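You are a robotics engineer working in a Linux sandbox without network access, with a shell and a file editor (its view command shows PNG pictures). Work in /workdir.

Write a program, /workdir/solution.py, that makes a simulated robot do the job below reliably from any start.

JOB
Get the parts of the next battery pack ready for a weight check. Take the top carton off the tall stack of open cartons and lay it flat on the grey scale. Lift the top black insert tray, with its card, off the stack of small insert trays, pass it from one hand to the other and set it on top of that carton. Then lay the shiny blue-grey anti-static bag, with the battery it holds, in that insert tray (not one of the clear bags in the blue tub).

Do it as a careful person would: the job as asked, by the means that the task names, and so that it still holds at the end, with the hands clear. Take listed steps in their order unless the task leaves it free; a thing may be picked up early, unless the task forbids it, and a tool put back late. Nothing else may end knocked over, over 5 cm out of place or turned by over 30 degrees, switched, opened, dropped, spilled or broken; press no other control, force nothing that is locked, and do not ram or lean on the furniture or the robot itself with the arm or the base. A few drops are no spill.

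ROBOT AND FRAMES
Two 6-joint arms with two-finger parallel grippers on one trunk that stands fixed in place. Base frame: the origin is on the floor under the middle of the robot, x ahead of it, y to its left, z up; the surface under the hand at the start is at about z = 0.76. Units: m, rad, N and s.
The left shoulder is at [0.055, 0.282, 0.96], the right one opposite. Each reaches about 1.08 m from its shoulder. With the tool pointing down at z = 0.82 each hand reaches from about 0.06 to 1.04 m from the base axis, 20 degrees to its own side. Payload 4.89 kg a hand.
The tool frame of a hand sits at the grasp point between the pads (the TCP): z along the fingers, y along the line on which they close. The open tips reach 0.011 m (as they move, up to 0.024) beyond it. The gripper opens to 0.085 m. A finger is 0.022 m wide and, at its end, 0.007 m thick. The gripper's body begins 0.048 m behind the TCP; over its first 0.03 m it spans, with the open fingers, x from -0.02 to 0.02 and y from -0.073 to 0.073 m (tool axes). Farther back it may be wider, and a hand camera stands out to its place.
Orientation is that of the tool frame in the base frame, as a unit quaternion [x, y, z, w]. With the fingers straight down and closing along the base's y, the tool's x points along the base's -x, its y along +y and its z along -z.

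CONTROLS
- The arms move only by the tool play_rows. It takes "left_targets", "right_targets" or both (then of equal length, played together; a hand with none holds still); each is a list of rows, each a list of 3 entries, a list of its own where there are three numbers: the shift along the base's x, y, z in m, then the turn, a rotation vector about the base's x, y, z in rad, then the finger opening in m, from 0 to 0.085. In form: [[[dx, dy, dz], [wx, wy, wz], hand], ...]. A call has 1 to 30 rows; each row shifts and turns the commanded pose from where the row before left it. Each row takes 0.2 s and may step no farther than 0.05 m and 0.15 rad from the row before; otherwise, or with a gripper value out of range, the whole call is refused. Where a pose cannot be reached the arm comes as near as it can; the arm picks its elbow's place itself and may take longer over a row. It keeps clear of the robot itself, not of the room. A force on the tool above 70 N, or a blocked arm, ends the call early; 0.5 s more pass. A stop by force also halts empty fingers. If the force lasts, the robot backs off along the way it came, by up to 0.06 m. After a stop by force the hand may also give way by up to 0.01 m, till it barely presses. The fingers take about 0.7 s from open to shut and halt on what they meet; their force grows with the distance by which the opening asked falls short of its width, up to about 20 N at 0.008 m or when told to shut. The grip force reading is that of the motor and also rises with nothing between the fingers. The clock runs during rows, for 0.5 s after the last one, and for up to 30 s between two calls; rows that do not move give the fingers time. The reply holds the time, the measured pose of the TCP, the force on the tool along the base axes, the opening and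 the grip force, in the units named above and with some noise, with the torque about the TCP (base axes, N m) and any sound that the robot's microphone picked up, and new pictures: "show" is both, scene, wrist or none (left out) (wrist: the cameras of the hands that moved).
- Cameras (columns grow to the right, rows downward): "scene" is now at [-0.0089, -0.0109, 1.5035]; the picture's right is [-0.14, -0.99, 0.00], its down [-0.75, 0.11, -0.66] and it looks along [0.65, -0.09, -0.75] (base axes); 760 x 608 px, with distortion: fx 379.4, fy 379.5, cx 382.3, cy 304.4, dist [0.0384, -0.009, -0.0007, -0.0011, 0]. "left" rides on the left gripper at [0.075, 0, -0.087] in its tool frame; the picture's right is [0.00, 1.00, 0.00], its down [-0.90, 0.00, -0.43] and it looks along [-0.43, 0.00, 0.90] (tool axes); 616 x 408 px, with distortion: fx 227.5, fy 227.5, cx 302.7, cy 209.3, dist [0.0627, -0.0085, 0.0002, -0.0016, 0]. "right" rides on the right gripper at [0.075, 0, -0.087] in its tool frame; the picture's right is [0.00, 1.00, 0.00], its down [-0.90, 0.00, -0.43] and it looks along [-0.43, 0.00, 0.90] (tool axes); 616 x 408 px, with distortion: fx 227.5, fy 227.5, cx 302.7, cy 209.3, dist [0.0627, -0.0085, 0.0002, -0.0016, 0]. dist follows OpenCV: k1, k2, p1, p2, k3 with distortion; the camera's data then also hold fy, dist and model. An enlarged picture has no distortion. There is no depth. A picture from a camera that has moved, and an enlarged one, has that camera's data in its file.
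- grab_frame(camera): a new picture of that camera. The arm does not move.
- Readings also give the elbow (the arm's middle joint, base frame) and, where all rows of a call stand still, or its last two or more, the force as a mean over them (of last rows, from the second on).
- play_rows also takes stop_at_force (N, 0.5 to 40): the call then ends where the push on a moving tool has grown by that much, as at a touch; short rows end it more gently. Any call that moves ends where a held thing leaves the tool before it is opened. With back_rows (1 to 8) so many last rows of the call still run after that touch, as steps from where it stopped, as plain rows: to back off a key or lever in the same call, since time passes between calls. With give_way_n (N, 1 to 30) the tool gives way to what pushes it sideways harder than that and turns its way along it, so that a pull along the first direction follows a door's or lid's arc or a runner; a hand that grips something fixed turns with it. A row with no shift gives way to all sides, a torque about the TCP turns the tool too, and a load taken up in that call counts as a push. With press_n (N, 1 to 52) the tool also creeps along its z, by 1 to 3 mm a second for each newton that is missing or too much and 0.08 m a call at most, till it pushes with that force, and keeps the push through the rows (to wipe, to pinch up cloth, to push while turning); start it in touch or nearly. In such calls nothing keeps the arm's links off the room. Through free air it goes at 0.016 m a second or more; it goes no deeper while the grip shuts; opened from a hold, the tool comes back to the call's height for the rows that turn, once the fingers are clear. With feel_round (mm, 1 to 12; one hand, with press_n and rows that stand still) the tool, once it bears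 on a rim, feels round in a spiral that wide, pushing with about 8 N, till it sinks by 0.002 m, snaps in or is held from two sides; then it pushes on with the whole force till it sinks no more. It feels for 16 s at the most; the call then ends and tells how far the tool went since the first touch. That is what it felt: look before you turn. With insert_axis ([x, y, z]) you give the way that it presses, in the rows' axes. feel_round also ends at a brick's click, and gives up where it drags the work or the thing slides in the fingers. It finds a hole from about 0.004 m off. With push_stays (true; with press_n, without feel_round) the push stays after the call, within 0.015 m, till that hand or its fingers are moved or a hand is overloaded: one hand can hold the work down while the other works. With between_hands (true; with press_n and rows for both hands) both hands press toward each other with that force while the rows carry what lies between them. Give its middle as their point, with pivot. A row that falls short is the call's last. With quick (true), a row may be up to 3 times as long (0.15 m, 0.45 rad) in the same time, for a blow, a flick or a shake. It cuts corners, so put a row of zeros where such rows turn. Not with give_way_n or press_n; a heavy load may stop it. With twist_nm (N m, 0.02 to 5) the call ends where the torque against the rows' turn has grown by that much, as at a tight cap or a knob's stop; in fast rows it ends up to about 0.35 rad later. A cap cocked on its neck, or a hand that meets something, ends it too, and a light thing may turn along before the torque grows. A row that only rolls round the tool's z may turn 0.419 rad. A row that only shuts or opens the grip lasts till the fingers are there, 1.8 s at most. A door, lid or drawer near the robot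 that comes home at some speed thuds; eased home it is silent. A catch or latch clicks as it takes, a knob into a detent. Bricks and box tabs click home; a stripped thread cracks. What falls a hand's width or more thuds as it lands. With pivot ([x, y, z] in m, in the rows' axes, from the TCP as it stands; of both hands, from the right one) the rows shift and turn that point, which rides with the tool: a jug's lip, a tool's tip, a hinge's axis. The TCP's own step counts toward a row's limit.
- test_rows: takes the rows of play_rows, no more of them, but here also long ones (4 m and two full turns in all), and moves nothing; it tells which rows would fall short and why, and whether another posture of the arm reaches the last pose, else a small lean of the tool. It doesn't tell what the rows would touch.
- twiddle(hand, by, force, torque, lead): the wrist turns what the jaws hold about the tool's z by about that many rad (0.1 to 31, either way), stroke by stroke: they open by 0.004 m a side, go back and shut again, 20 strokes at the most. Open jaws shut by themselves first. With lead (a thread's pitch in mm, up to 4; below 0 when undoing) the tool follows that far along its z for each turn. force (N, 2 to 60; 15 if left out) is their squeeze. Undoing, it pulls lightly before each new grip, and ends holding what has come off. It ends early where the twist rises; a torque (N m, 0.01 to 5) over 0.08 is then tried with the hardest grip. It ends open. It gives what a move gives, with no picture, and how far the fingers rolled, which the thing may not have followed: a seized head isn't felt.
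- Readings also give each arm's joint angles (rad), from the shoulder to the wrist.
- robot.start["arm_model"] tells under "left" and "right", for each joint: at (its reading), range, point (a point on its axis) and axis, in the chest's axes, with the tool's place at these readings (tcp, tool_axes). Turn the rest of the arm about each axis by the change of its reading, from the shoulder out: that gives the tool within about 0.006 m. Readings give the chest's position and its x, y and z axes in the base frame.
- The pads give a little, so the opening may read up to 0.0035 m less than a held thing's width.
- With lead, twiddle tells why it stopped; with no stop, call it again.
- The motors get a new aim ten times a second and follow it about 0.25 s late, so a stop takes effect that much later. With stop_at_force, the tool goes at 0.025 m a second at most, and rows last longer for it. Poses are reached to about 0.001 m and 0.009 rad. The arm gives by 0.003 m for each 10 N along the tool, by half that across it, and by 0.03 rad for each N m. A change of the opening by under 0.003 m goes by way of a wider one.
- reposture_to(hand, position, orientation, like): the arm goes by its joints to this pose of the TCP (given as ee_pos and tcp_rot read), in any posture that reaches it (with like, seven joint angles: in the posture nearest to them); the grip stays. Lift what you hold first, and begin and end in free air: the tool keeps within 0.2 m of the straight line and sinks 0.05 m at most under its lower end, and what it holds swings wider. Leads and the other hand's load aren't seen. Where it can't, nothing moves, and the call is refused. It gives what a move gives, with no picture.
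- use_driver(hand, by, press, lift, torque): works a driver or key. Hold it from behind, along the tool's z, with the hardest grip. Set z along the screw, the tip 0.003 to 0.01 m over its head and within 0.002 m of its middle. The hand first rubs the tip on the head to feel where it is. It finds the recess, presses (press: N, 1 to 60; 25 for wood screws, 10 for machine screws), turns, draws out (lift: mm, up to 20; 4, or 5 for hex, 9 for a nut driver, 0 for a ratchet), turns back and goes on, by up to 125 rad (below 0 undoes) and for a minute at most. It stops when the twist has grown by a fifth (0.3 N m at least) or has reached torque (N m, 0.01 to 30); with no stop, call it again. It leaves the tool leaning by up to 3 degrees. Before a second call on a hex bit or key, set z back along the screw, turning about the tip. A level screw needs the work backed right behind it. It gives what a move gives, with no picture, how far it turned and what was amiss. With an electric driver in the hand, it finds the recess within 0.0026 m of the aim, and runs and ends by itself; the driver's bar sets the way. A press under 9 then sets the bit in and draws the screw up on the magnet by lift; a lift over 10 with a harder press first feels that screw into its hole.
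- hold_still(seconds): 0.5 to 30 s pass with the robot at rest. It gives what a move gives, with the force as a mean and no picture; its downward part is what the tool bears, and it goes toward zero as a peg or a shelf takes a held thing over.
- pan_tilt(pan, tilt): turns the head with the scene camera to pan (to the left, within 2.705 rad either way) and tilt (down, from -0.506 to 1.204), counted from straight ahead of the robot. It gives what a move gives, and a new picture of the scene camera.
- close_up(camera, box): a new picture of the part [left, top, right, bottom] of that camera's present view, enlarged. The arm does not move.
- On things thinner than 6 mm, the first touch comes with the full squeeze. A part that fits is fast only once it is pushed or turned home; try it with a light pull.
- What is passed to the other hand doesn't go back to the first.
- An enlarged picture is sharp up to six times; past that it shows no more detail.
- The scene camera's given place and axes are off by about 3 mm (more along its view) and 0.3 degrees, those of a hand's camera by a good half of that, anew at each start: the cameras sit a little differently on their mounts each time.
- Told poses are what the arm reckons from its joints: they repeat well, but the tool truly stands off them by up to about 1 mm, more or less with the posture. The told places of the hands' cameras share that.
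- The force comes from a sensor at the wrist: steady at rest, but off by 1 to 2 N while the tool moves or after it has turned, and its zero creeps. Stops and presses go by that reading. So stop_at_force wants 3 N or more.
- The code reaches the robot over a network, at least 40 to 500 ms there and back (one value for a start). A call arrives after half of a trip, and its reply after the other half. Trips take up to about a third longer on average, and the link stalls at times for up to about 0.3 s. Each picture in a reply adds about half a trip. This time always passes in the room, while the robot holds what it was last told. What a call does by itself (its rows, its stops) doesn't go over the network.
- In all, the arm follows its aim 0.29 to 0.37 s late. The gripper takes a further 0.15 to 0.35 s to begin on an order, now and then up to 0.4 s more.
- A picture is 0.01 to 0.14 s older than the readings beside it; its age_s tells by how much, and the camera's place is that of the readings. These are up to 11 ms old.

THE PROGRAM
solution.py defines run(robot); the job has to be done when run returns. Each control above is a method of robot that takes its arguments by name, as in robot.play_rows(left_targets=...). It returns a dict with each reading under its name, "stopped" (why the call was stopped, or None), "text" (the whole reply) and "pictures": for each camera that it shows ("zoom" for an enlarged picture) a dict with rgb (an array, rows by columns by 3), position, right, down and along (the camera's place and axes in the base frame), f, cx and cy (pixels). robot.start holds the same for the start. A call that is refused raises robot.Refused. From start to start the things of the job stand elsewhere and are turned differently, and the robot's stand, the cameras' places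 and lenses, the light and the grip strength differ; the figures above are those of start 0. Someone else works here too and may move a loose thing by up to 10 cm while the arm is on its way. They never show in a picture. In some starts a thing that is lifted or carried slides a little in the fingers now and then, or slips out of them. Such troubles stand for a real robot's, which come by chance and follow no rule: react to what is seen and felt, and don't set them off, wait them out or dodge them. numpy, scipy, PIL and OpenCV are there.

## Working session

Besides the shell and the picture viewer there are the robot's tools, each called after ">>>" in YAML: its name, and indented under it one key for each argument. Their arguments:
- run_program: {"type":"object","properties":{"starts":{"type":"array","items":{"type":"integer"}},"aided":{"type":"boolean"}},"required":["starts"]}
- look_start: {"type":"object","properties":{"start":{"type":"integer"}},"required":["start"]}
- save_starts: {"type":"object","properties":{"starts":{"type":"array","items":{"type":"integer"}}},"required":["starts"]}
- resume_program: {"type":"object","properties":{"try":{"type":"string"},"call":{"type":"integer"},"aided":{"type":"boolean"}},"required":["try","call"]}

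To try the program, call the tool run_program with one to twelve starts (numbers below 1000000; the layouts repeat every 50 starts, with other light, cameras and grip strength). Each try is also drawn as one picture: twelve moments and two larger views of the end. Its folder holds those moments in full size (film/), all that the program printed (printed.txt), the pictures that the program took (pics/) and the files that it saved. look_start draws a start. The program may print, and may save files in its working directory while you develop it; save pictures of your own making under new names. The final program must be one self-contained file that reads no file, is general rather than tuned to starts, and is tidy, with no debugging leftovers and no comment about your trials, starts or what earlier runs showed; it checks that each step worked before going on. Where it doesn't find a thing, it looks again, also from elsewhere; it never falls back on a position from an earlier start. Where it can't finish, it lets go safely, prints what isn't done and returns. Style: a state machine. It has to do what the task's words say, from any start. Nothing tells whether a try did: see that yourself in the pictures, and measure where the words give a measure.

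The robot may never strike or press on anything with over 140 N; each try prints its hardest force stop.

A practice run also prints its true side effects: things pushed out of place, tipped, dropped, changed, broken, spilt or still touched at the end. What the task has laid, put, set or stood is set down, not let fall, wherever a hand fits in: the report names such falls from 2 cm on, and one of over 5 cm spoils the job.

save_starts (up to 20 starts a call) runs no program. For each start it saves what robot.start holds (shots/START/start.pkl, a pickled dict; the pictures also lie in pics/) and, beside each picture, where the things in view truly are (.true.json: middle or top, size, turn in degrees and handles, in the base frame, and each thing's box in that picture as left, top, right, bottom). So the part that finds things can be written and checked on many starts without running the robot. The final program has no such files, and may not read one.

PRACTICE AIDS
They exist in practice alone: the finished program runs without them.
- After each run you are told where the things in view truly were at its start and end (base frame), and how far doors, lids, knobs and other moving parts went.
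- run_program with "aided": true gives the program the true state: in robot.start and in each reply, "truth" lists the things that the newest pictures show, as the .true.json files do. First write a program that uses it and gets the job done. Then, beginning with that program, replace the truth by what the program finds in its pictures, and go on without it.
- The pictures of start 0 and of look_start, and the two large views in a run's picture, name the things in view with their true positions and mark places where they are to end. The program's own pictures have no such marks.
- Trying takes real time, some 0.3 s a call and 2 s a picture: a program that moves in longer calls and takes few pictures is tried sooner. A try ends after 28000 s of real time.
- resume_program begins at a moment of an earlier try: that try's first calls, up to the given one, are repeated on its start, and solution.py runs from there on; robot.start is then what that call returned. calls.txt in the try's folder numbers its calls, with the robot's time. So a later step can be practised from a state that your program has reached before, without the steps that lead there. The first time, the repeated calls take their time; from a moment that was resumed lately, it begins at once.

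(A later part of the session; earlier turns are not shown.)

```bash
cd /workdir && cat src/e_job.py
```

```text
# ------------------------------------------------------------- state machine

BENCH_AREA = (np.array([0.55, 0.0, BENCH]), 0.8)
HEAD_TURNS = ((-0.1, 0.85), (0.3, 0.9), (-0.5, 0.95))
HAND_LOOKOUTS = (("right", (0.45, -0.25, 1.12)), ("left", (0.45, 0.12, 1.15)))
LEVEL = (0.006, 0.006, 0, 0, 0, 0.06)   # the spread of a fit for what lies flat at a known height
SURE = 0.48                             # the score that tells a thing from a likeness in an enlarged picture
GLIMPSE = 0.22                          # the score that shows a half hidden thing to be where it was
MOST_VISITS = 7                         # of any one state
MOST_SETBACKS = 16

GRIP_WIDTHS = {"carton": (0.016, 0.024), "tray": (0.002, 0.009), "bag": (0.0007, 0.02)}
STEPS = {"carton": "lay the top carton on the scale",
         "tray": "pass the top insert tray to the other hand and set it on the carton",
         "bag": "lay the anti-static bag in the insert tray"}


class Load:
    """What a hand holds."""

    def __init__(self, hand, grip, taken):
        self.hand = hand
        self.grip = self.first_grip = grip   # the hand's pose in the thing's frame
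        self.taken = taken                   # the hand's pose with the thing on its support


class Job:
    """Each state is a method that does one step, checks it and returns the next state."""

    def __init__(self, robot):
        self.body = Body(robot)
        self.eyes = Eyes(self.body)
        self.troubles = (Setback, robot.Refused)
        self.to_do = list(STEPS)
        self.visits = Counter()
        self.scale = self.carton = self.tray = self.mouth = None   # their poses as last seen
        self.carton_stack = self.tray_stack = None                 # where the top ones lay, once they are lifted
        self.clutter = None                                        # places round the scale that are taken
        self.other_trays = []
        self.load = None
        self.tray_hand = "right"   # the left one from the pass on
        self.bag_hand = None
        self.misses = 0            # pinches that have failed in a row

    def run(self):
        state = self.find_scale
        while state:
            self.visits[state] += 1
            if self.visits[state] > (MOST_SETBACKS if state == self.recover else MOST_VISITS):
                state = self.finish
            try:
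                state = state()
            except self.troubles as trouble:
                print("Setback in %s: %s" % (state.__name__, trouble))
                state = self.recover

    # The carton

    def find_scale(self):
        for view in self.search():
            for guess in SCALE_LOOKS.find([view], BENCH_AREA, [BENCH + SCALE[2]], 8)[:2]:
                close = [self.eyes.closer(guess.p)]
                score, scale = best_first(SCALE_LOOKS.fit(close, guess.turned(k * np.pi / 2 * UP), LEVEL)
                                          for k in range(4))[0]
                if score > SURE:
                    self.scale, self.clutter = scale, clutter_round(close[0], scale)
                    return self.lay_carton if self.load else self.find_carton
        raise Setback("the scale is nowhere to be seen")

    def find_carton(self):
        tall = BENCH + 6 * CARTON[2]
        for view in self.search():
            for guess in CARTON_LOOKS.find([view], BENCH_AREA, tall + np.arange(0, 0.21, 0.04), 10):
                if guess.p[2] > tall:
                    score, carton = CARTON_LOOKS.fit([self.eyes.closer(guess.p)], guess, (0.005, 0.005, 0.03, 0, 0, 0.05))
                    if score > SURE:
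                        self.carton = carton
                        return self.take_carton
        raise Setback("the tall stack of cartons is nowhere to be seen")

    def take_carton(self):
        body, arm = self.body, self.body.arm["left"]
        self.bring("left", carton_view(self.carton), flip=-1, clear=1.12)
        heights = self.carton.p[2] + np.array([-0.02, 0.0, 0.02])
        view = self.eyes.hand("left")
        found = CARTON_LOOKS.find([view], (self.carton.p, 0.22), heights, 6)
        if not found:
            raise Setback("the hand's camera doesn't show the top carton")
        carton, expected, self.carton = found[0], self.carton, found[0]
        if self.carton_stack and carton.p[2] < self.carton_stack.p[2] - CARTON[2] / 2:
            return self.check_carton
        if carton.apart(expected) > 0.04:
            return self.take_carton

        body.move("left", (carton * carton_grip(SKEWS[0])).shifted(carton.R @ BEFORE_THE_CORNER + 0.07 * UP))
        views = [self.eyes.hand("left"), view]
        score, seen = CARTON_LOOKS.fit(views[:1], carton, LEVEL)
        if score < GLIMPSE or seen.apart(carton) > 0.01:
            raise Setback("the carton has been moved")
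        carton = best_first(CARTON_LOOKS.fit(views, guess, (0.003, 0.003, 0.006, 0, 0, 0.03), 0.003)
                            for guess in (carton, seen))[0][1]

        before, away = carton.R @ BEFORE_THE_CORNER, carton.R @ OFF_THE_STACK
        grips = [grip for grip in map(carton_grip, SKEWS) if arm.solve((carton * grip).turned(-0.12 * UP), -1)]
        grip = self.plan_carton(carton, grips, [carton.shifted(before), carton, carton.shifted(away)])[0].grip
        hold = (carton * grip).shifted(0.001 * UP)
        body.move("left", hold.shifted(before), opening=0.045, step=0.025, wait=2)
        body.move("left", hold, step=0.012)
        self.seize("left", grip)
        self.carton_stack = self.carton_stack or carton
        body.move("left", hold.shifted(away[2] * UP), step=0.01)
        self.check_load()
        body.move("left", hold.shifted(away), step=0.03)
        return self.lay_carton

    def lay_carton(self):
        body, load = self.body, self.load
        plan, via = self.plan_carton(self.carton_stack, [load.grip])
        body.move("left", via, plan.hover, step=0.03)
        found = SCALE_LOOKS.find([self.eyes.hand("left")], (self.scale.p, 0.15), [self.scale.p[2]])
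        self.check_load()
        if found and found[0].apart(self.scale) < 0.025:
            self.scale = Pose(found[0].p, self.scale.R)
        elif found or self.visits[self.lay_carton] == 1:
            raise Setback("the hand's camera doesn't show the scale where the head saw it")

        held, hand = self.held(), body.measured("left")
        score, seen = CARTON_LOOKS.fit([self.eyes.head_on(held.p)], held, (0.008, 0.008, 0, 0, 0, 0.08), 0.008)
        if score > CARTON_LOOKS.good:
            load.grip = held.turned(held.step_to(seen)[1], hand.at([0, 0, 0.015])).inverse() * hand
        plan = self.plan_carton(self.carton_stack, [load.grip])[0]
        body.move("left", plan.hover, step=0.025)
        body.move("left", plan.landing, step=0.012)
        self.load = None
        body.play("left", [(plan.landing * Pose([0, 0, (tip_reach(CARTON[2]) - tip_reach(opening)) / 2]), opening)
                           for opening in np.linspace(0.028, WIDE, 8)])
        body.move("left", plan.sunk, plan.back, step=0.009)
        body.move("left", plan.back.shifted(0.10 * UP))
        return self.check_carton

    def check_carton(self):
        height = self.scale.p[2] + CARTON[2]
        for view in self.views_of(self.scale, "left", at_once=True):
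            for guess in CARTON_LOOKS.find([view], (self.scale.p, 0.2), [height])[:1]:
                carton = CARTON_LOOKS.fit([view], guess, (0.002, 0.002, 0.01, 0.04, 0.04, 0.02), 0.003)[1]
                inside = -box_distance(self.scale.local(carton.p), *SCALE[:2])
                if abs(carton.p[2] - height) < 0.006 and carton.tilt < 0.07 and inside > 0.015:
                    self.carton = carton.levelled().at_height(height)
                    self.to_do.remove("carton")
                    return self.find_tray
        raise Setback("the carton doesn't lie flat on the scale")

    # The insert tray

    def find_tray(self):
        for guess in self.tray_guesses():
            for _ in range(3):
                view = self.look_down(self.tray_hand, guess)
                trays = find_trays([view], (guess.p, 0.22), tilt=0.15) if view else []
                tray = next(filter(self.is_our_tray, trays), None)
                if tray is None:
                    break
                if (np.abs(tray.local(guess.p)) < [0.035, 0.025, 0.05]).all() and abs(np.sin(tray.yaw - guess.yaw)) < 0.3:
                    self.tray = tray.levelled() if tray.tilt < 0.04 else tray
                    if not self.tray_stack:
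                        self.other_trays = [self.tray.shifted(-TRAY[2] * UP)] + [t for t in trays if t is not tray]
                    return self.take_tray
                guess = tray
        raise Setback("the top insert tray is nowhere to be seen")

    def take_tray(self):
        hand, arm = self.tray_hand, self.body.arm[self.tray_hand]
        goals = tray_seats(self.carton, UP) if hand == "left" else self.meeting_way()[1:]
        self.pinch_rim(hand, self.tray.both_ways(arm.homeward), goals)
        self.tray_stack = self.tray_stack or self.tray
        lifted = self.held().levelled().at_height(self.tray.at(footprint(TRAY))[:, 2].max() + CARRY_GAP)
        self.body.move(hand, lifted * self.load.grip, step=0.008)
        self.sight_held_tray()
        return self.set_tray if hand == "left" else self.pass_tray

    def pass_tray(self):
        body = self.body
        self.follow_carton(self.eyes.head_on(self.carton.p))
        front, meeting = self.meeting_way()
        self.carry(TRAY, *([front] if self.held().p[0] > front.p[0] + 0.03 else []), meeting)
        self.level_tray(meeting)
        self.bring("left", (meeting.turned(np.pi * UP) * rim_grip(1)).shifted(meeting.R @ [-0.03, 0.03, 0.07]))
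        seen = find_trays([self.eyes.hand("left")], (meeting.p, 0.09), tilt=0.15)
        tray = self.sight_held_tray().turned(np.pi * self.held().R[:, 2])
        if not seen:
            raise Setback("the left hand's camera doesn't show the tray and its card")
        if np.linalg.norm(seen[0].p - tray.p) > 0.006:
            tray = seen[0].both_ways(tray.R[:, 0])[0]

        self.pinch_rim("left", [tray], tray_seats(self.carton, UP))
        self.load.taken = self.load.taken.shifted(-CARRY_GAP * UP)
        body.grip("right", RIM_OPENING)
        self.check_load()
        self.tray_hand = "left"
        body.move("right", body.pose["right"] * Pose([0, 0, -0.03]), step=0.01)
        body.move("right", body.pose["right"] * Pose([0.06, 0, -0.05]))
        return self.set_tray

    def set_tray(self):
        body = self.body
        body.park("right")
        self.follow_carton(self.eyes.head_on(self.carton.p))
        seat = self.choose_seat(tray_seats(self.carton, self.sight_held_tray().R[:, 0]))
        self.carry(TRAY, seat)
        self.level_tray(seat.shifted(CARRY_GAP * UP))
        if self.follow_carton(self.eyes.latest[1]):
            return self.set_tray
        body.feel("left", seat.shifted(0.0015 * UP) * self.load.grip)
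        self.tray, self.load = seat, None
        body.let_go("left")
        return self.check_tray

    def check_tray(self):
        for view in self.views_of(self.carton, "left"):
            for tray in find_trays([view], (self.carton.p, 0.1), tilt=0.1)[:1]:
                self.tray = tray.levelled()
                off = np.abs(self.carton.local(tray.p) - TRAY[2] * UP)
                if (off > [0.03, 0.02, 0.006]).any() or tray.tilt > 0.08 or abs(np.sin(tray.yaw - self.carton.yaw)) > 0.3:
                    raise Setback("the tray doesn't sit squarely on the carton")
                self.to_do.remove("tray")
                return self.find_bag
        raise Setback("the tray isn't on the carton")

    # The bag

    def find_bag(self):
        for view in self.search():
            guess = self.see_mouth(view, BENCH_AREA)
            hands = [hand for hand in reversed(HANDS) if guess and mouth_grip(self.body.arm[hand], guess, self.tray)]
            for hand in hands:
                bag = guess * Pose([MOUTH_SPOT - BAG[0] / 2, 0, 0])
                close = self.look_down(hand, bag, 0.18)
                mouth = close and self.see_mouth(close, (bag.p, 0.2))
                if mouth:
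                    self.mouth, self.bag_hand = mouth, hand
                    return self.take_bag
        raise Setback("the anti-static bag is nowhere to be seen")

    def take_bag(self):
        body, hand, mouth, grip = self.body, self.bag_hand, self.mouth, self.bag_grip()
        pinch = mouth * grip
        if not has_room(pinch, MOUTH_OPENING, self.things()):
            return self.slide_bag
        self.hover(hand, pinch, WIDE)
        seen = self.see_mouth(self.eyes.hand(hand), (mouth.p, 0.2), toward=mouth.R[:, 0])
        if seen is None or seen.apart(mouth) > 0.008:
            raise Setback("the bag isn't where it was")

        body.grip(hand, MOUTH_OPENING)
        if not body.feel(hand, pinch.shifted(-0.008 * UP)) or body.pose[hand].p[2] > pinch.p[2] + 0.015:
            raise Setback("the fingers didn't come down on the bag's film")
        body.grip(hand, FOLD_OPENING)
        if self.misses % 2 == 0:   # easing off here keeps the lower film out of the fold
            body.move(hand, body.pose[hand].shifted(0.003 * UP))
        self.misses += 1
        self.seize(hand, grip)
        body.move(hand, pinch.shifted(0.012 * UP), step=0.006)
        self.check_load()
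        body.move(hand, *(pose * grip for pose in peeled(mouth)), step=0.012)
        self.check_load()
        self.misses = 0
        return self.lay_bag

    def slide_bag(self):
        body, hand = self.body, self.bag_hand
        slide = bag_slide(self.mouth, self.bag_grip(), self.things())
        if slide is None:
            raise Setback("there is no room for the fingers at the bag's mouth")
        press, shift = slide
        self.hover(hand, press, 0.0)
        if not body.feel(hand, press.shifted(-0.004 * UP)) or body.pose[hand].p[2] > press.p[2] + 0.025:
            raise Setback("the fingers didn't come down on the bag")
        press = body.pose[hand].shifted(-0.0025 * UP)
        body.move(hand, press, press.shifted(shift), step=0.006)
        body.let_go(hand)
        return self.check_bag if self.visits[self.check_bag] else self.find_bag

    def lay_bag(self):
        body, hand, grip = self.body, self.load.hand, self.load.grip
        self.carry(HANGING_BAG, peeled(self.choose_seat(mouth_seats(self.tray, self.held().R[:, 0])))[-1])
        views = [self.eyes.hand(hand)]
        self.check_load()
        guesses = self.tray.both_ways(UP) + TRAY_LOOKS.find(views, (self.tray.p, 0.14), [self.tray.p[2]])
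        score, tray = best_first(TRAY_LOOKS.fit(views, guess, LEVEL) for guess in guesses)[0]
        if score < GLIMPSE:
            raise Setback("the hand's camera doesn't show the tray under the bag")
        if (np.abs(self.tray.local(tray.p)[:2]) > [0.02, 0.008]).any():
            self.tray = tray
            return self.lay_bag
        seat = mouth_seats(self.tray, self.held().R[:, 0])[0]
        body.move(hand, *(pose * grip for pose in peeled(seat)[::-1] + [seat]), step=0.012)
        self.load = None
        body.grip(hand, 0.04)
        body.move(hand, (seat * grip).shifted(0.05 * UP), step=0.012)
        return self.check_bag

    def check_bag(self):
        for view in self.views_of(self.tray, self.bag_hand):
            found = find_bag(view, (self.tray.p, 0.2), self.tray.p[2] - TRAY_DEPTH / 2)
            if found:
                battery = self.tray.local(found[0].at(footprint(BATTERY)))
                if box_distance(battery, *TRAY[:2]).max() > -0.005:
                    raise Setback("the bag lies on the tray's rim")
                self.to_do.remove("bag")
                return self.finish
        raise Setback("the bag isn't in the tray")

    # After a setback, and at the end

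    def recover(self):
        """Frees the empty hands and goes on from whatever is still held."""
        body, thing = self.body, self.to_do[0]
        body.rest()
        if self.load and not self.holding():
            if thing == "tray":
                self.tray = self.held().shifted(-CARRY_GAP * UP)
            self.load = None
        for hand in self.free_hands():
            if not body.parked(hand):
                body.let_go(hand)
        if not self.load:
            return {"carton": self.find_scale if not self.carton_stack else self.find_carton,
                    "tray": self.find_tray, "bag": self.find_bag}[thing]
        body.park(self.free_hands()[0])
        if thing == "carton":
            body.move("left", self.load.taken.shifted(self.carton_stack.R @ OFF_THE_STACK), step=0.03)
            return self.find_scale
        if thing == "tray":
            self.tray_hand = self.load.hand
            return self.set_tray if self.tray_hand == "left" else self.pass_tray
        self.carry(HANGING_BAG, self.mouth)
        return self.lay_bag

    def finish(self):
        """Puts back what is still held, takes the hands clear and tells what isn't done."""
        for step in [self.put_back] + [lambda hand=hand: self.body.park(hand) for hand in HANDS]:
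            try:
                step()
            except self.troubles as trouble:
                print("Setback in finish: %s" % trouble)
        print("Not done: %s." % "; ".join(STEPS[thing] for thing in self.to_do) if self.to_do else "The job is done.")

    # Looking

    def search(self):
        """Views of the bench from one place after another: the head's first, then those of the empty hands."""
        for hand in self.free_hands():
            self.body.park(hand)
        for pan, tilt in HEAD_TURNS:
            yield self.eyes.head(pan, tilt)
            for hand in self.free_hands():
                self.body.park(hand)
        for hand, place in () if self.load else HAND_LOOKOUTS:
            self.bring(hand, tool(place, -UP, heading(np.pi / 2)))
            yield self.eyes.hand(hand)

    def look_down(self, hand, thing, height=0.2):
        """The hand's view of a thing from above; None out of reach."""
        body, arm = self.body, self.body.arm[hand]
        toward = arm.homeward if body.parked(hand) else arm.homeward / 2 + body.pose[hand].R[:, 0]
        pose = view_from_above(arm, thing, height, toward)
        if pose is None:
            return None
        self.bring(hand, pose)
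        return self.eyes.hand(hand)

    def views_of(self, thing, first, at_once=False):
        """Views of a thing by one hand and then the other; at once means from where the first one is."""
        if at_once:
            yield self.eyes.hand(first)
        for hand in sorted(HANDS, key=lambda hand: hand != first):
            view = self.look_down(hand, thing)
            if view:
                yield view

    def tray_guesses(self):
        """Places to look for the tray: where it was last, then wherever a card shows."""
        if self.tray:
            yield self.tray
        for view in self.search():
            cards = CARD_LOOKS.find([view], BENCH_AREA, CARD_HEIGHTS, 10)
            for card in sorted(cards, key=self.tray.apart if self.tray else lambda card: -card.p[2])[:3]:
                yield card

    def is_our_tray(self, tray):
        """Till it is lifted that is the one on a stack, and later the one that wasn't there before."""
        if not self.tray_stack:
            return tray.p[2] > BENCH + 1.5 * TRAY[2]
        return all(tray.apart(other) > 0.035 or tray.p[2] > other.p[2] + TRAY[2] / 2 for other in self.other_trays)

    def sight_held_tray(self):
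        """Sees how the tray has slid in the fingers, and gives its pose."""
        load = self.load
        views = [self.eyes.hand(load.hand)]
        self.check_load()
        hand, held = self.body.measured(load.hand), self.held()
        guesses = held.both_ways(UP) + (hand * load.first_grip.inverse()).both_ways(UP)
        fits = [TRAY_LOOKS.fit(views, guess, (0.0015, 0, 0.001, 0, 0.07, 0), 0.004, hand * Pose([0, 0, 0.02]))
                for guess in guesses]
        load.grip = best_first(fits)[0][1].both_ways(held.R[:, 0])[0].inverse() * hand
        return self.held()

    def follow_carton(self, view):
        """Takes note if the view shows the carton elsewhere than it was; tells whether it does."""
        for carton in CARTON_LOOKS.find([view], (self.carton.p, 0.22), [self.carton.p[2]])[:1]:
            if carton.apart(self.carton) > 0.006 + 0.025 * np.linalg.norm(carton.p - view.camera.p):
                self.scale = carton * self.carton.inverse() * self.scale
                self.carton = carton
                return True
        return False

    def see_mouth(self, view, area, toward=None):
        """The spot at which to pinch the bag, on what bears it and with x out of the mouth; or None."""
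        found = find_bag(view, area, area[0][2] + BAG[2])
        if found:
            floor = relief(found[0].at([[-0.04, 0, 0], [0, 0, 0], [0.04, 0, 0]]), self.things()).min()
            found = find_bag(view, area, floor + BAG[2])
        if not found:
            return None
        bag, edge = found
        if toward is None:
            bag = max(bag.both_ways(UP), key=lambda way: mouth_signs(view, way, edge))
        else:
            bag = bag.both_ways(toward)[0]
        local = bag.local(edge)
        end = np.median(local[(local[:, 0] > 0) & (np.abs(local[:, 1]) < 0.015), 0])
        return bag * Pose([end - MOUTH_SPOT, 0, -BAG[2]])

    # Holding and carrying

    def free_hands(self):
        return [hand for hand in HANDS if not self.load or hand != self.load.hand]

    def things(self):
        """What is known to lie where the tray and the bag are carried, as (pose, size)."""
        flap = self.carton * Pose([(CARTON[0] + FLAP[0]) / 2, 0, 0])
        trays = self.other_trays + ([] if "tray" in self.to_do else [self.tray])
        return [(self.scale, SCALE), (self.carton, CARTON), (flap, FLAP)] + [(tray, TRAY) for tray in trays]

    def bring(self, hand, pose, **way):
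        """Takes an open hand to the pose, with the other one out of its way unless it holds something."""
        for other in self.free_hands():
            if other != hand:
                self.body.park(other)
        self.body.travel(hand, pose, opening=WIDE, **way)

    def hover(self, hand, pose, opening):
        """Takes a hand that points down to just over the pose, with the fingertips above whatever is near."""
        height = max(pose.p[2] + 0.027, floor_under(pose.p, self.things(), 0.09) + tip_reach(0.0) + 0.012)
        self.body.travel(hand, pose.at_height(height), opening=opening, clear=height + 0.035)

    def holding(self):
        least, most = GRIP_WIDTHS[self.to_do[0]]
        return least < self.body.width(self.load.hand) < most

    def held(self):
        return self.body.measured(self.load.hand) * self.load.grip.inverse()

    def seize(self, hand, grip):
        """Shuts the fingers and makes sure by their width that they hold the thing whose turn it is."""
        least, most = GRIP_WIDTHS[self.to_do[0]]
        if not least < self.body.grip(hand, 0.0) < most:
            raise Setback("the %s hand got no proper hold of the %s" % (hand, self.to_do[0]))
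        self.load = Load(hand, grip, self.body.pose[hand])

    def check_load(self):
        if not self.holding():
            raise Setback("the %s has slipped out of the fingers" % self.to_do[0])

    def plan_carton(self, stack, grips, before=()):
        """The best plan that the arm can follow after the carton's poses before, and the pose by which it goes there."""
        body, arm = self.body, self.body.arm["left"]
        for plan in carton_plans(arm, self.scale, self.clutter, stack, grips):
            start = [body.pose["left"]] + [pose * plan.grip for pose in before]
            for via in (sloped_like(plan.hover, start[-1]), sloped_like(start[-1], plan.hover)):
                way = start + [via, plan.hover, plan.landing, plan.sunk, plan.back, plan.back.shifted(0.10 * UP)]
                if arm.follows(way, -1) and body.can_go("left", *way[1:]):
                    return plan, via
        raise Setback("the left hand has no way to lay the carton on the scale")

    def meeting_way(self):
        return meeting_way(self.body.arm.values(), self.tray_stack or self.tray, self.carton, self.things())

    def pinch_rim(self, hand, trays, goals):
        """Pinches the tray's rim, at another spot after two misses."""
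        body = self.body
        pinches = rim_pinches(body.arm[hand], trays, goals, self.things())[:2]
        if not pinches:
            raise Setback("the %s hand has no way to pinch the tray" % hand)
        pose, grip = pinches[self.misses // 2 % len(pinches)]
        self.misses += 1
        body.travel(hand, pose * Pose([0, 0, -0.03]), opening=RIM_OPENING, clear=pose.p[2] + 0.06)
        body.rest()
        if body.feel(hand, pose):
            if np.linalg.norm(body.pose[hand].p - pose.p) > 0.003:
                raise Setback("a finger has met something beside the rim")
            body.move(hand, body.pose[hand] * Pose([0, 0, -0.001]))
        self.seize(hand, grip)
        self.misses = 0

    def level_tray(self, goal):
        """Brings the held tray to the level goal, making up for any slide in the fingers."""
        for _ in range(3):
            tilt = self.sight_held_tray().tilt
            self.body.move(self.load.hand, goal * self.load.grip, step=0.01)
            if tilt < 0.05:
                return

    def carry(self, size, *goals):
        """Takes the held thing through the goals, low over whatever lies on the way."""
        way = [pose * self.load.grip for pose in low_way([self.held().levelled(), *goals], size, self.things())]
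        self.body.move(self.load.hand, way[0], step=0.01)
        self.body.sweep(self.load.hand, way[1:])
        self.check_load()

    def choose_seat(self, seats):
        """The first of the held thing's seats that its hand gets to."""
        hand = self.load.hand
        for seat in seats:
            way = [(seat * self.load.grip).at_height(self.body.pose[hand].p[2]), seat * self.load.grip]
            if self.body.arm[hand].follows([self.body.pose[hand]] + way) and self.body.can_go(hand, *way):
                return seat
        raise Setback("the %s hand can't bring the %s to its place" % (hand, self.to_do[0]))

    def put_back(self):
        """Sets a held thing down where it was taken."""
        if self.load:
            body, hand, taken = self.body, self.load.hand, self.load.taken
            height = max(body.pose[hand].p[2], taken.p[2] + 0.02, BENCH + 0.12)
            body.move(hand, body.pose[hand].at_height(height), taken.at_height(height), taken.shifted(0.01 * UP), step=0.02)
            body.feel(hand, taken)
            self.load = None
            body.let_go(hand)

    def bag_grip(self):
        grip = mouth_grip(self.body.arm[self.bag_hand], self.mouth, self.tray)
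        if grip is None:
            raise Setback("the bag's mouth is out of the %s hand's reach" % self.bag_hand)
        return grip


def run(robot):
    Job(robot).run()
```

```bash
cd /workdir && cat src/a_head.py src/b_arm.py
```

```text
"""Gets the parts of a battery pack ready for a weight check.

The left hand takes the top carton by its overhanging end and lays it on the
scale. The right hand pinches the rim of the top insert tray and passes it to
the left hand, which sets it on the carton. The bag is then pinched at its mouth,
away from the battery, and laid in that tray. Every state checks its own result
and names the state that follows.
"""
from collections import Counter
from dataclasses import dataclass
from itertools import product

import cv2
import numpy as np
from scipy.spatial.transform import Rotation

HANDS = ("left", "right")
UP = np.array([0.0, 0.0, 1.0])
BENCH = 0.76
WIDE = 0.085

# Length, width and height of the things (m).
CARTON = (0.198, 0.109, 0.0204)
FLAP = (0.036, 0.109)
SCALE = (0.160, 0.170, 0.018)
TRAY = (0.187, 0.100, 0.0135)
CARD = (0.072, 0.064)
BAG = (0.125, 0.075, 0.004)
BATTERY = (0.088, 0.037)

TARE_BUTTON = np.array([0.052, -0.062, 0.0])   # in the scale's frame
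TRAY_RIM = 0.0455                              # from the tray's middle to that of a long rim
TRAY_DEPTH = 0.011                             # from the rim down to the tray's floor
HAND_CAMERA = np.array([0.075, 0.0, -0.087])   # in the tool's frame


# ------------------------------------------------------------------ geometry

def wrap(angle):
    return (angle + np.pi) % (2 * np.pi) - np.pi


def unit(vector):
    return np.asarray(vector, float) / np.linalg.norm(vector)


def heading(angle):
    return np.array([np.cos(angle), np.sin(angle), 0.0])


def turn(rotvec):
    return Rotation.from_rotvec(rotvec).as_matrix()


class Pose:
    """A place and three axes. A thing's pose is the middle of its top face, x along its length."""

    def __init__(self, p, R=None):
        self.p = np.array(p, float)
        self.R = np.eye(3) if R is None else np.array(R, float)

    @staticmethod
    def flat(x, y, z, yaw):
        return Pose([x, y, z], turn(yaw * UP))

    @property
    def yaw(self):
        return float(np.arctan2(self.R[1, 0], self.R[0, 0]))

    @property
    def tilt(self):
        return float(np.arccos(np.clip(self.R[2, 2], -1, 1)))

    def at(self, local):
        return np.asarray(local, float) @ self.R.T + self.p

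    def local(self, points):
        return (np.asarray(points, float) - self.p) @ self.R

    def shifted(self, by):
        return Pose(self.p + by, self.R)

    def at_height(self, z):
        return Pose([self.p[0], self.p[1], z], self.R)

    def levelled(self):
        return Pose.flat(*self.p, self.yaw)

    def turned(self, rotvec, about=None):
        about = self.p if about is None else about
        R = turn(rotvec)
        return Pose(about + R @ (self.p - about), R @ self.R)

    def both_ways(self, toward):
        """The pose and its half turn, first the one whose x points more toward the given direction."""
        return sorted((self, self.turned(np.pi * self.R[:, 2])), key=lambda pose: -pose.R[:, 0] @ toward)

    def inverse(self):
        return Pose(-self.p @ self.R, self.R.T)

    def __mul__(self, other):
        return Pose(self.at(other.p), self.R @ other.R)

    def step_to(self, other):
        return other.p - self.p, Rotation.from_matrix(other.R @ self.R.T).as_rotvec()

    def apart(self, other):
        return float(np.linalg.norm((self.p - other.p)[:2]))


def tool(p, fingers, closing):
    """The tool's pose with its fingers and its line of closing along the given directions."""
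    z = unit(fingers)
    y = unit(closing - z * (closing @ z))
    return Pose(p, np.column_stack([np.cross(y, z), y, z]))


def tip_reach(opening):
    """How far the fingertips stand beyond the TCP."""
    return float(np.interp(opening, [0.0, 0.02, 0.04, 0.06, 0.075, WIDE],
                           [0.0245, 0.0244, 0.0228, 0.0193, 0.0149, 0.0113]))


def box_distance(points, length, width, radius=0.0):
    """Signed distance of points from a rounded rectangle about the origin."""
    d = np.abs(np.asarray(points)[..., :2]) - [length / 2 - radius, width / 2 - radius]
    return np.linalg.norm(np.maximum(d, 0), axis=-1) + np.minimum(d.max(axis=-1), 0) - radius


def footprint(size, spacing=0.02):
    """Points spread over a thing's top face, in its own frame."""
    xs, ys = np.meshgrid(*(np.linspace(-s / 2, s / 2, int(s / spacing) + 2) for s in size[:2]))
    return np.column_stack([xs.ravel(), ys.ravel(), np.zeros(xs.size)])


def between(start, goal, count):
    shift, rotvec = start.step_to(goal)
    return [Pose(start.p + s * shift, turn(s * rotvec) @ start.R) for s in np.linspace(0, 1, count + 1)[1:]]


# ---------------------------------------------------------------------- arms

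class Setback(Exception):
    """A step did not work and has to be tried anew."""


class Arm:
    """Inverse kinematics of one arm, with the lengths taken from the robot's own model."""

    def __init__(self, hand, model, chest):
        points, axis = np.array(model["point"]), np.array(model["axis"][1])
        links = np.diff(points[[0, 3, 4, 5, 6]], axis=0)
        sideways = links @ axis
        self.side = 1 if hand == "left" else -1
        self.homeward = np.array([-0.6, 0.8 * self.side, 0.0])
        self.parking = tool([0.5, 0.42 * self.side, 1.47], [1, 0.25 * self.side, -0.6],
                            heading(np.pi / 2 + 0.25 * self.side))
        self.in_front = tool([0.48, 0.15 * self.side, 1.1], [0.6, -0.4 * self.side, -0.6], -self.side * UP)
        self.base = chest + points[0]
        self.offset = sideways.sum()
        self.upper, self.fore = np.linalg.norm(links - np.outer(sideways, axis), axis=1)[:2]
        self.wrist = float(abs(links[3] @ model["axis"][5]))
        self.tool = float(abs((np.array(model["tcp"]) - points[5]) @ model["axis"][6]))
        self.limits = np.array(model["range"])

    def outward(self, point):
        d = point - self.base
        return heading(np.arctan2(d[1], d[0]))

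    def solve(self, pose, flip=1, spare=0.008):
        """Joint angles and the places of the wrist's two ends, or None out of reach.

        With flip -1 the wrist is turned over, which keeps it above a hand that points outward.
        """
        z = pose.R[:, 2]
        centre = pose.p - self.tool * z
        w = centre - self.base
        if np.hypot(w[0], w[1]) < abs(self.offset) + 0.03:
            return None
        radial = np.sqrt(w[0] ** 2 + w[1] ** 2 - self.offset ** 2)
        pan = np.arctan2(w[1], w[0]) - np.arctan2(self.offset, radial)
        out, across = heading(pan), heading(pan + np.pi / 2)
        pitch = np.arctan2(-flip * z @ out, -flip * z[2])
        link = np.cos(pitch) * out - np.sin(pitch) * UP
        r, v = radial - self.wrist * np.cos(pitch), w[2] + self.wrist * np.sin(pitch)
        if not 0.15 < np.hypot(r, v) < self.upper + self.fore - spare:
            return None
        elbow = np.arccos((r * r + v * v - self.upper ** 2 - self.fore ** 2) / (2 * self.upper * self.fore))
        lift = np.arctan2(r, v) - np.arctan2(self.fore * np.sin(elbow), self.upper + self.fore * np.cos(elbow))
        joints = np.array([
            -self.side * pan, lift, 0.0, elbow, wrap(lift + elbow - pitch - 1.8) + 1.8,
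            np.arctan2(flip * np.hypot(z @ out, z[2]), -self.side * z @ across),
            -self.side * np.arctan2(np.cross(-link, pose.R[:, 0]) @ z, -link @ pose.R[:, 0])])
        room = np.delete(np.minimum(joints - self.limits[:, 0], self.limits[:, 1] - joints), 2)
        if room.min() < 0.06:
            return None
        return joints, np.array([centre, centre - self.wrist * link - self.offset * across])

    def follows(self, poses, flip=1, spare=0.008):
        """Whether the arm goes through the poses in one posture."""
        before = None
        for pose in poses[:1] + [q for a, b in zip(poses, poses[1:]) for q in between(a, b, 10)]:
            solved = self.solve(pose, flip, spare)
            if solved is None or (before is not None and np.abs(solved[0] - before).max() > 1.2):
                return False
            before = solved[0]
        return True


class Body:
    """Moves the hands to poses and keeps track of what they were last told."""

    def __init__(self, robot):
        self.robot = robot
        self.reading = robot.start
        chest = np.array(robot.start["chest position"])
        self.arm = {h: Arm(h, robot.start["arm_model"][h], chest) for h in HANDS}
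        self.pose = {h: self.measured(h) for h in HANDS}
        self.opening = {h: float(np.clip(self.width(h), 0, WIDE)) for h in HANDS}

    def measured(self, hand):
        return Pose(self.reading[hand + "_ee_pos"], Rotation.from_quat(self.reading[hand + "_tcp_rot"]).as_matrix())

    def width(self, hand):
        return self.reading[hand + "_grip_width"]

    def flip(self, hand):
        return 1 if self.reading[hand + "_joint angles"][5] > 0 else -1

    def rest(self):
        """Lets the arms settle, and takes note if a hand isn't where it was sent."""
        self.reading = self.robot.hold_still(seconds=0.5)
        for hand in HANDS:
            if self.astray(hand, 0.0025, 0.025):
                self.pose[hand] = self.measured(hand)

    def astray(self, hand, distance, angle):
        shift, rotvec = self.pose[hand].step_to(self.measured(hand))
        return np.linalg.norm(shift) > distance or np.linalg.norm(rotvec) > angle

    def play(self, hand, steps, **options):
        """Plays (pose, opening) steps, one a row; gives the reason for a stop, if there was one."""
        for first in range(0, len(steps), 30):
            rows = []
            for pose, opening in steps[first:first + 30]:
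                shift, rotvec = self.pose[hand].step_to(pose)
                rows.append([shift.tolist(), rotvec.tolist(), float(opening)])
                self.pose[hand], self.opening[hand] = pose, opening
            self.reading = self.robot.play_rows(**{hand + "_targets": rows}, **options)
            stopped = self.reading["stopped"]
            if not stopped and self.astray(hand, 0.015, 0.1):
                stopped = "the hand fell short of its pose"
            if stopped:
                self.rest()
                self.pose = {h: self.measured(h) for h in HANDS}
                return stopped
        return None

    def sweep(self, hand, poses, opening=None):
        """Goes through the poses, one a row."""
        opening = self.opening[hand] if opening is None else opening
        stopped = self.play(hand, [(pose, opening) for pose in poses])
        if stopped:
            raise Setback(stopped)

    def move(self, hand, *goals, opening=None, step=0.04, wait=0):
        """Goes through the goals on straight lines, easing in and out of each."""
        poses, start = [], self.pose[hand]
        for goal in goals:
            shift, rotvec = start.step_to(goal)
            size = max(np.linalg.norm(shift) / step, np.linalg.norm(rotvec) / min(0.14, 5 * step))
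            if size > 1e-3:
                count = int(np.ceil(size)) + (2 if size > 1 else 0)
                speeds = np.minimum(1.0, np.minimum(np.arange(1, count + 1), np.arange(count, 0, -1)) / 3)
                for s in np.cumsum(speeds) / speeds.sum():
                    poses.append(Pose(start.p + s * shift, turn(s * rotvec) @ start.R))
            start = goal
        self.sweep(hand, poses + [start] * wait, opening)

    def can_go(self, hand, *goals):
        """Whether the robot reckons that the hand gets through the goals without meeting its body."""
        steps = [a.step_to(b) for a, b in zip((self.pose[hand],) + goals, goals)]
        rows = [[shift.tolist(), rotvec.tolist(), self.opening[hand]] for shift, rotvec in steps]
        return "fall short" not in self.robot.test_rows(**{hand + "_targets": rows})["text"]

    def grip(self, hand, opening):
        """Opens or shuts the fingers; gives their width once they are at rest."""
        for _ in range(4):
            before = self.width(hand)
            self.play(hand, [(self.pose[hand], opening)] * 3)
            if min(abs(self.width(hand) - before), abs(self.width(hand) - opening)) < 0.0006:
                break
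        return self.width(hand)

    def feel(self, hand, goal):
        """Creeps to the goal, or till the hand touches something; tells whether it did."""
        count = max(4, int(np.linalg.norm(goal.p - self.pose[hand].p) / 0.0012))
        steps = [(pose, self.opening[hand]) for pose in between(self.pose[hand], goal, count)]
        return self.play(hand, steps, stop_at_force=3) is not None

    def let_go(self, hand):
        """Opens the fingers a little and draws them back."""
        self.grip(hand, min(WIDE, self.width(hand) + 0.016))
        self.move(hand, self.pose[hand] * Pose([0, 0, -0.045]), step=0.012)

    def travel(self, hand, goal, flip=1, opening=None, clear=0.97):
        """Takes an empty hand to the goal by way of a clear height, in the given posture."""
        arm, start = self.arm[hand], self.pose[hand]
        if arm.solve(goal, flip) is None:
            raise Setback("a pose is out of the %s hand's reach" % hand)
        way = [self.raised(hand, start, clear, self.flip(hand)), self.raised(hand, goal, clear, flip), goal]
        rolled_back = between(way[0], way[1], 2)[0] * Pose.flat(0, 0, 0, np.pi)
        for poses in (way, [way[0], rolled_back, *way[1:]]):
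            if flip == self.flip(hand) and arm.follows(poses, flip, spare=0.002):
                self.move(hand, *poses, opening=opening, step=0.045)
                return
        self.move(hand, way[0], opening=opening)
        for shift in ([0, 0, 0], [-0.04, 0.03, 0.04], [-0.08, -0.04, 0.08], [-0.12, 0.08, 0.14], [0.0, -0.1, 0.14]):
            if self.reposture(hand, way[1].shifted(np.multiply(shift, [1, arm.side, 1])), flip):
                self.move(hand, way[1], goal, opening=opening, wait=1)
                return
        raise Setback("the %s arm found no way to change its posture" % hand)

    def reposture(self, hand, goal, flip):
        """Goes by the joints to the goal; tells whether the hand got there."""
        solved = self.arm[hand].solve(goal, flip)
        if solved is None:
            return False
        try:
            self.robot.reposture_to(hand=hand, position=goal.p.tolist(), like=solved[0].tolist(),
                                    orientation=Rotation.from_matrix(goal.R).as_quat().tolist())
        except self.robot.Refused:
            return False
        self.rest()
        self.pose[hand] = self.measured(hand)
        return self.pose[hand].apart(goal) < 0.02

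    def raised(self, hand, pose, height, flip):
        """The pose lifted to the height, or as near to it as the arm reaches."""
        for z in np.arange(height, pose.p[2], -0.02):
            if self.arm[hand].solve(pose.at_height(z), flip) is not None:
                return pose.at_height(z)
        return pose

    def parked(self, hand):
        return np.linalg.norm(self.pose[hand].p - self.arm[hand].parking.p) < 0.02

    def park(self, hand):
        """Takes a hand up on its own side, out of the head's view of the bench."""
        arm = self.arm[hand]
        if self.flip(hand) < 0:
            self.move(hand, self.raised(hand, self.pose[hand], 0.91, -1), arm.in_front)
        if not self.parked(hand):
            self.travel(hand, arm.parking, opening=WIDE)
```

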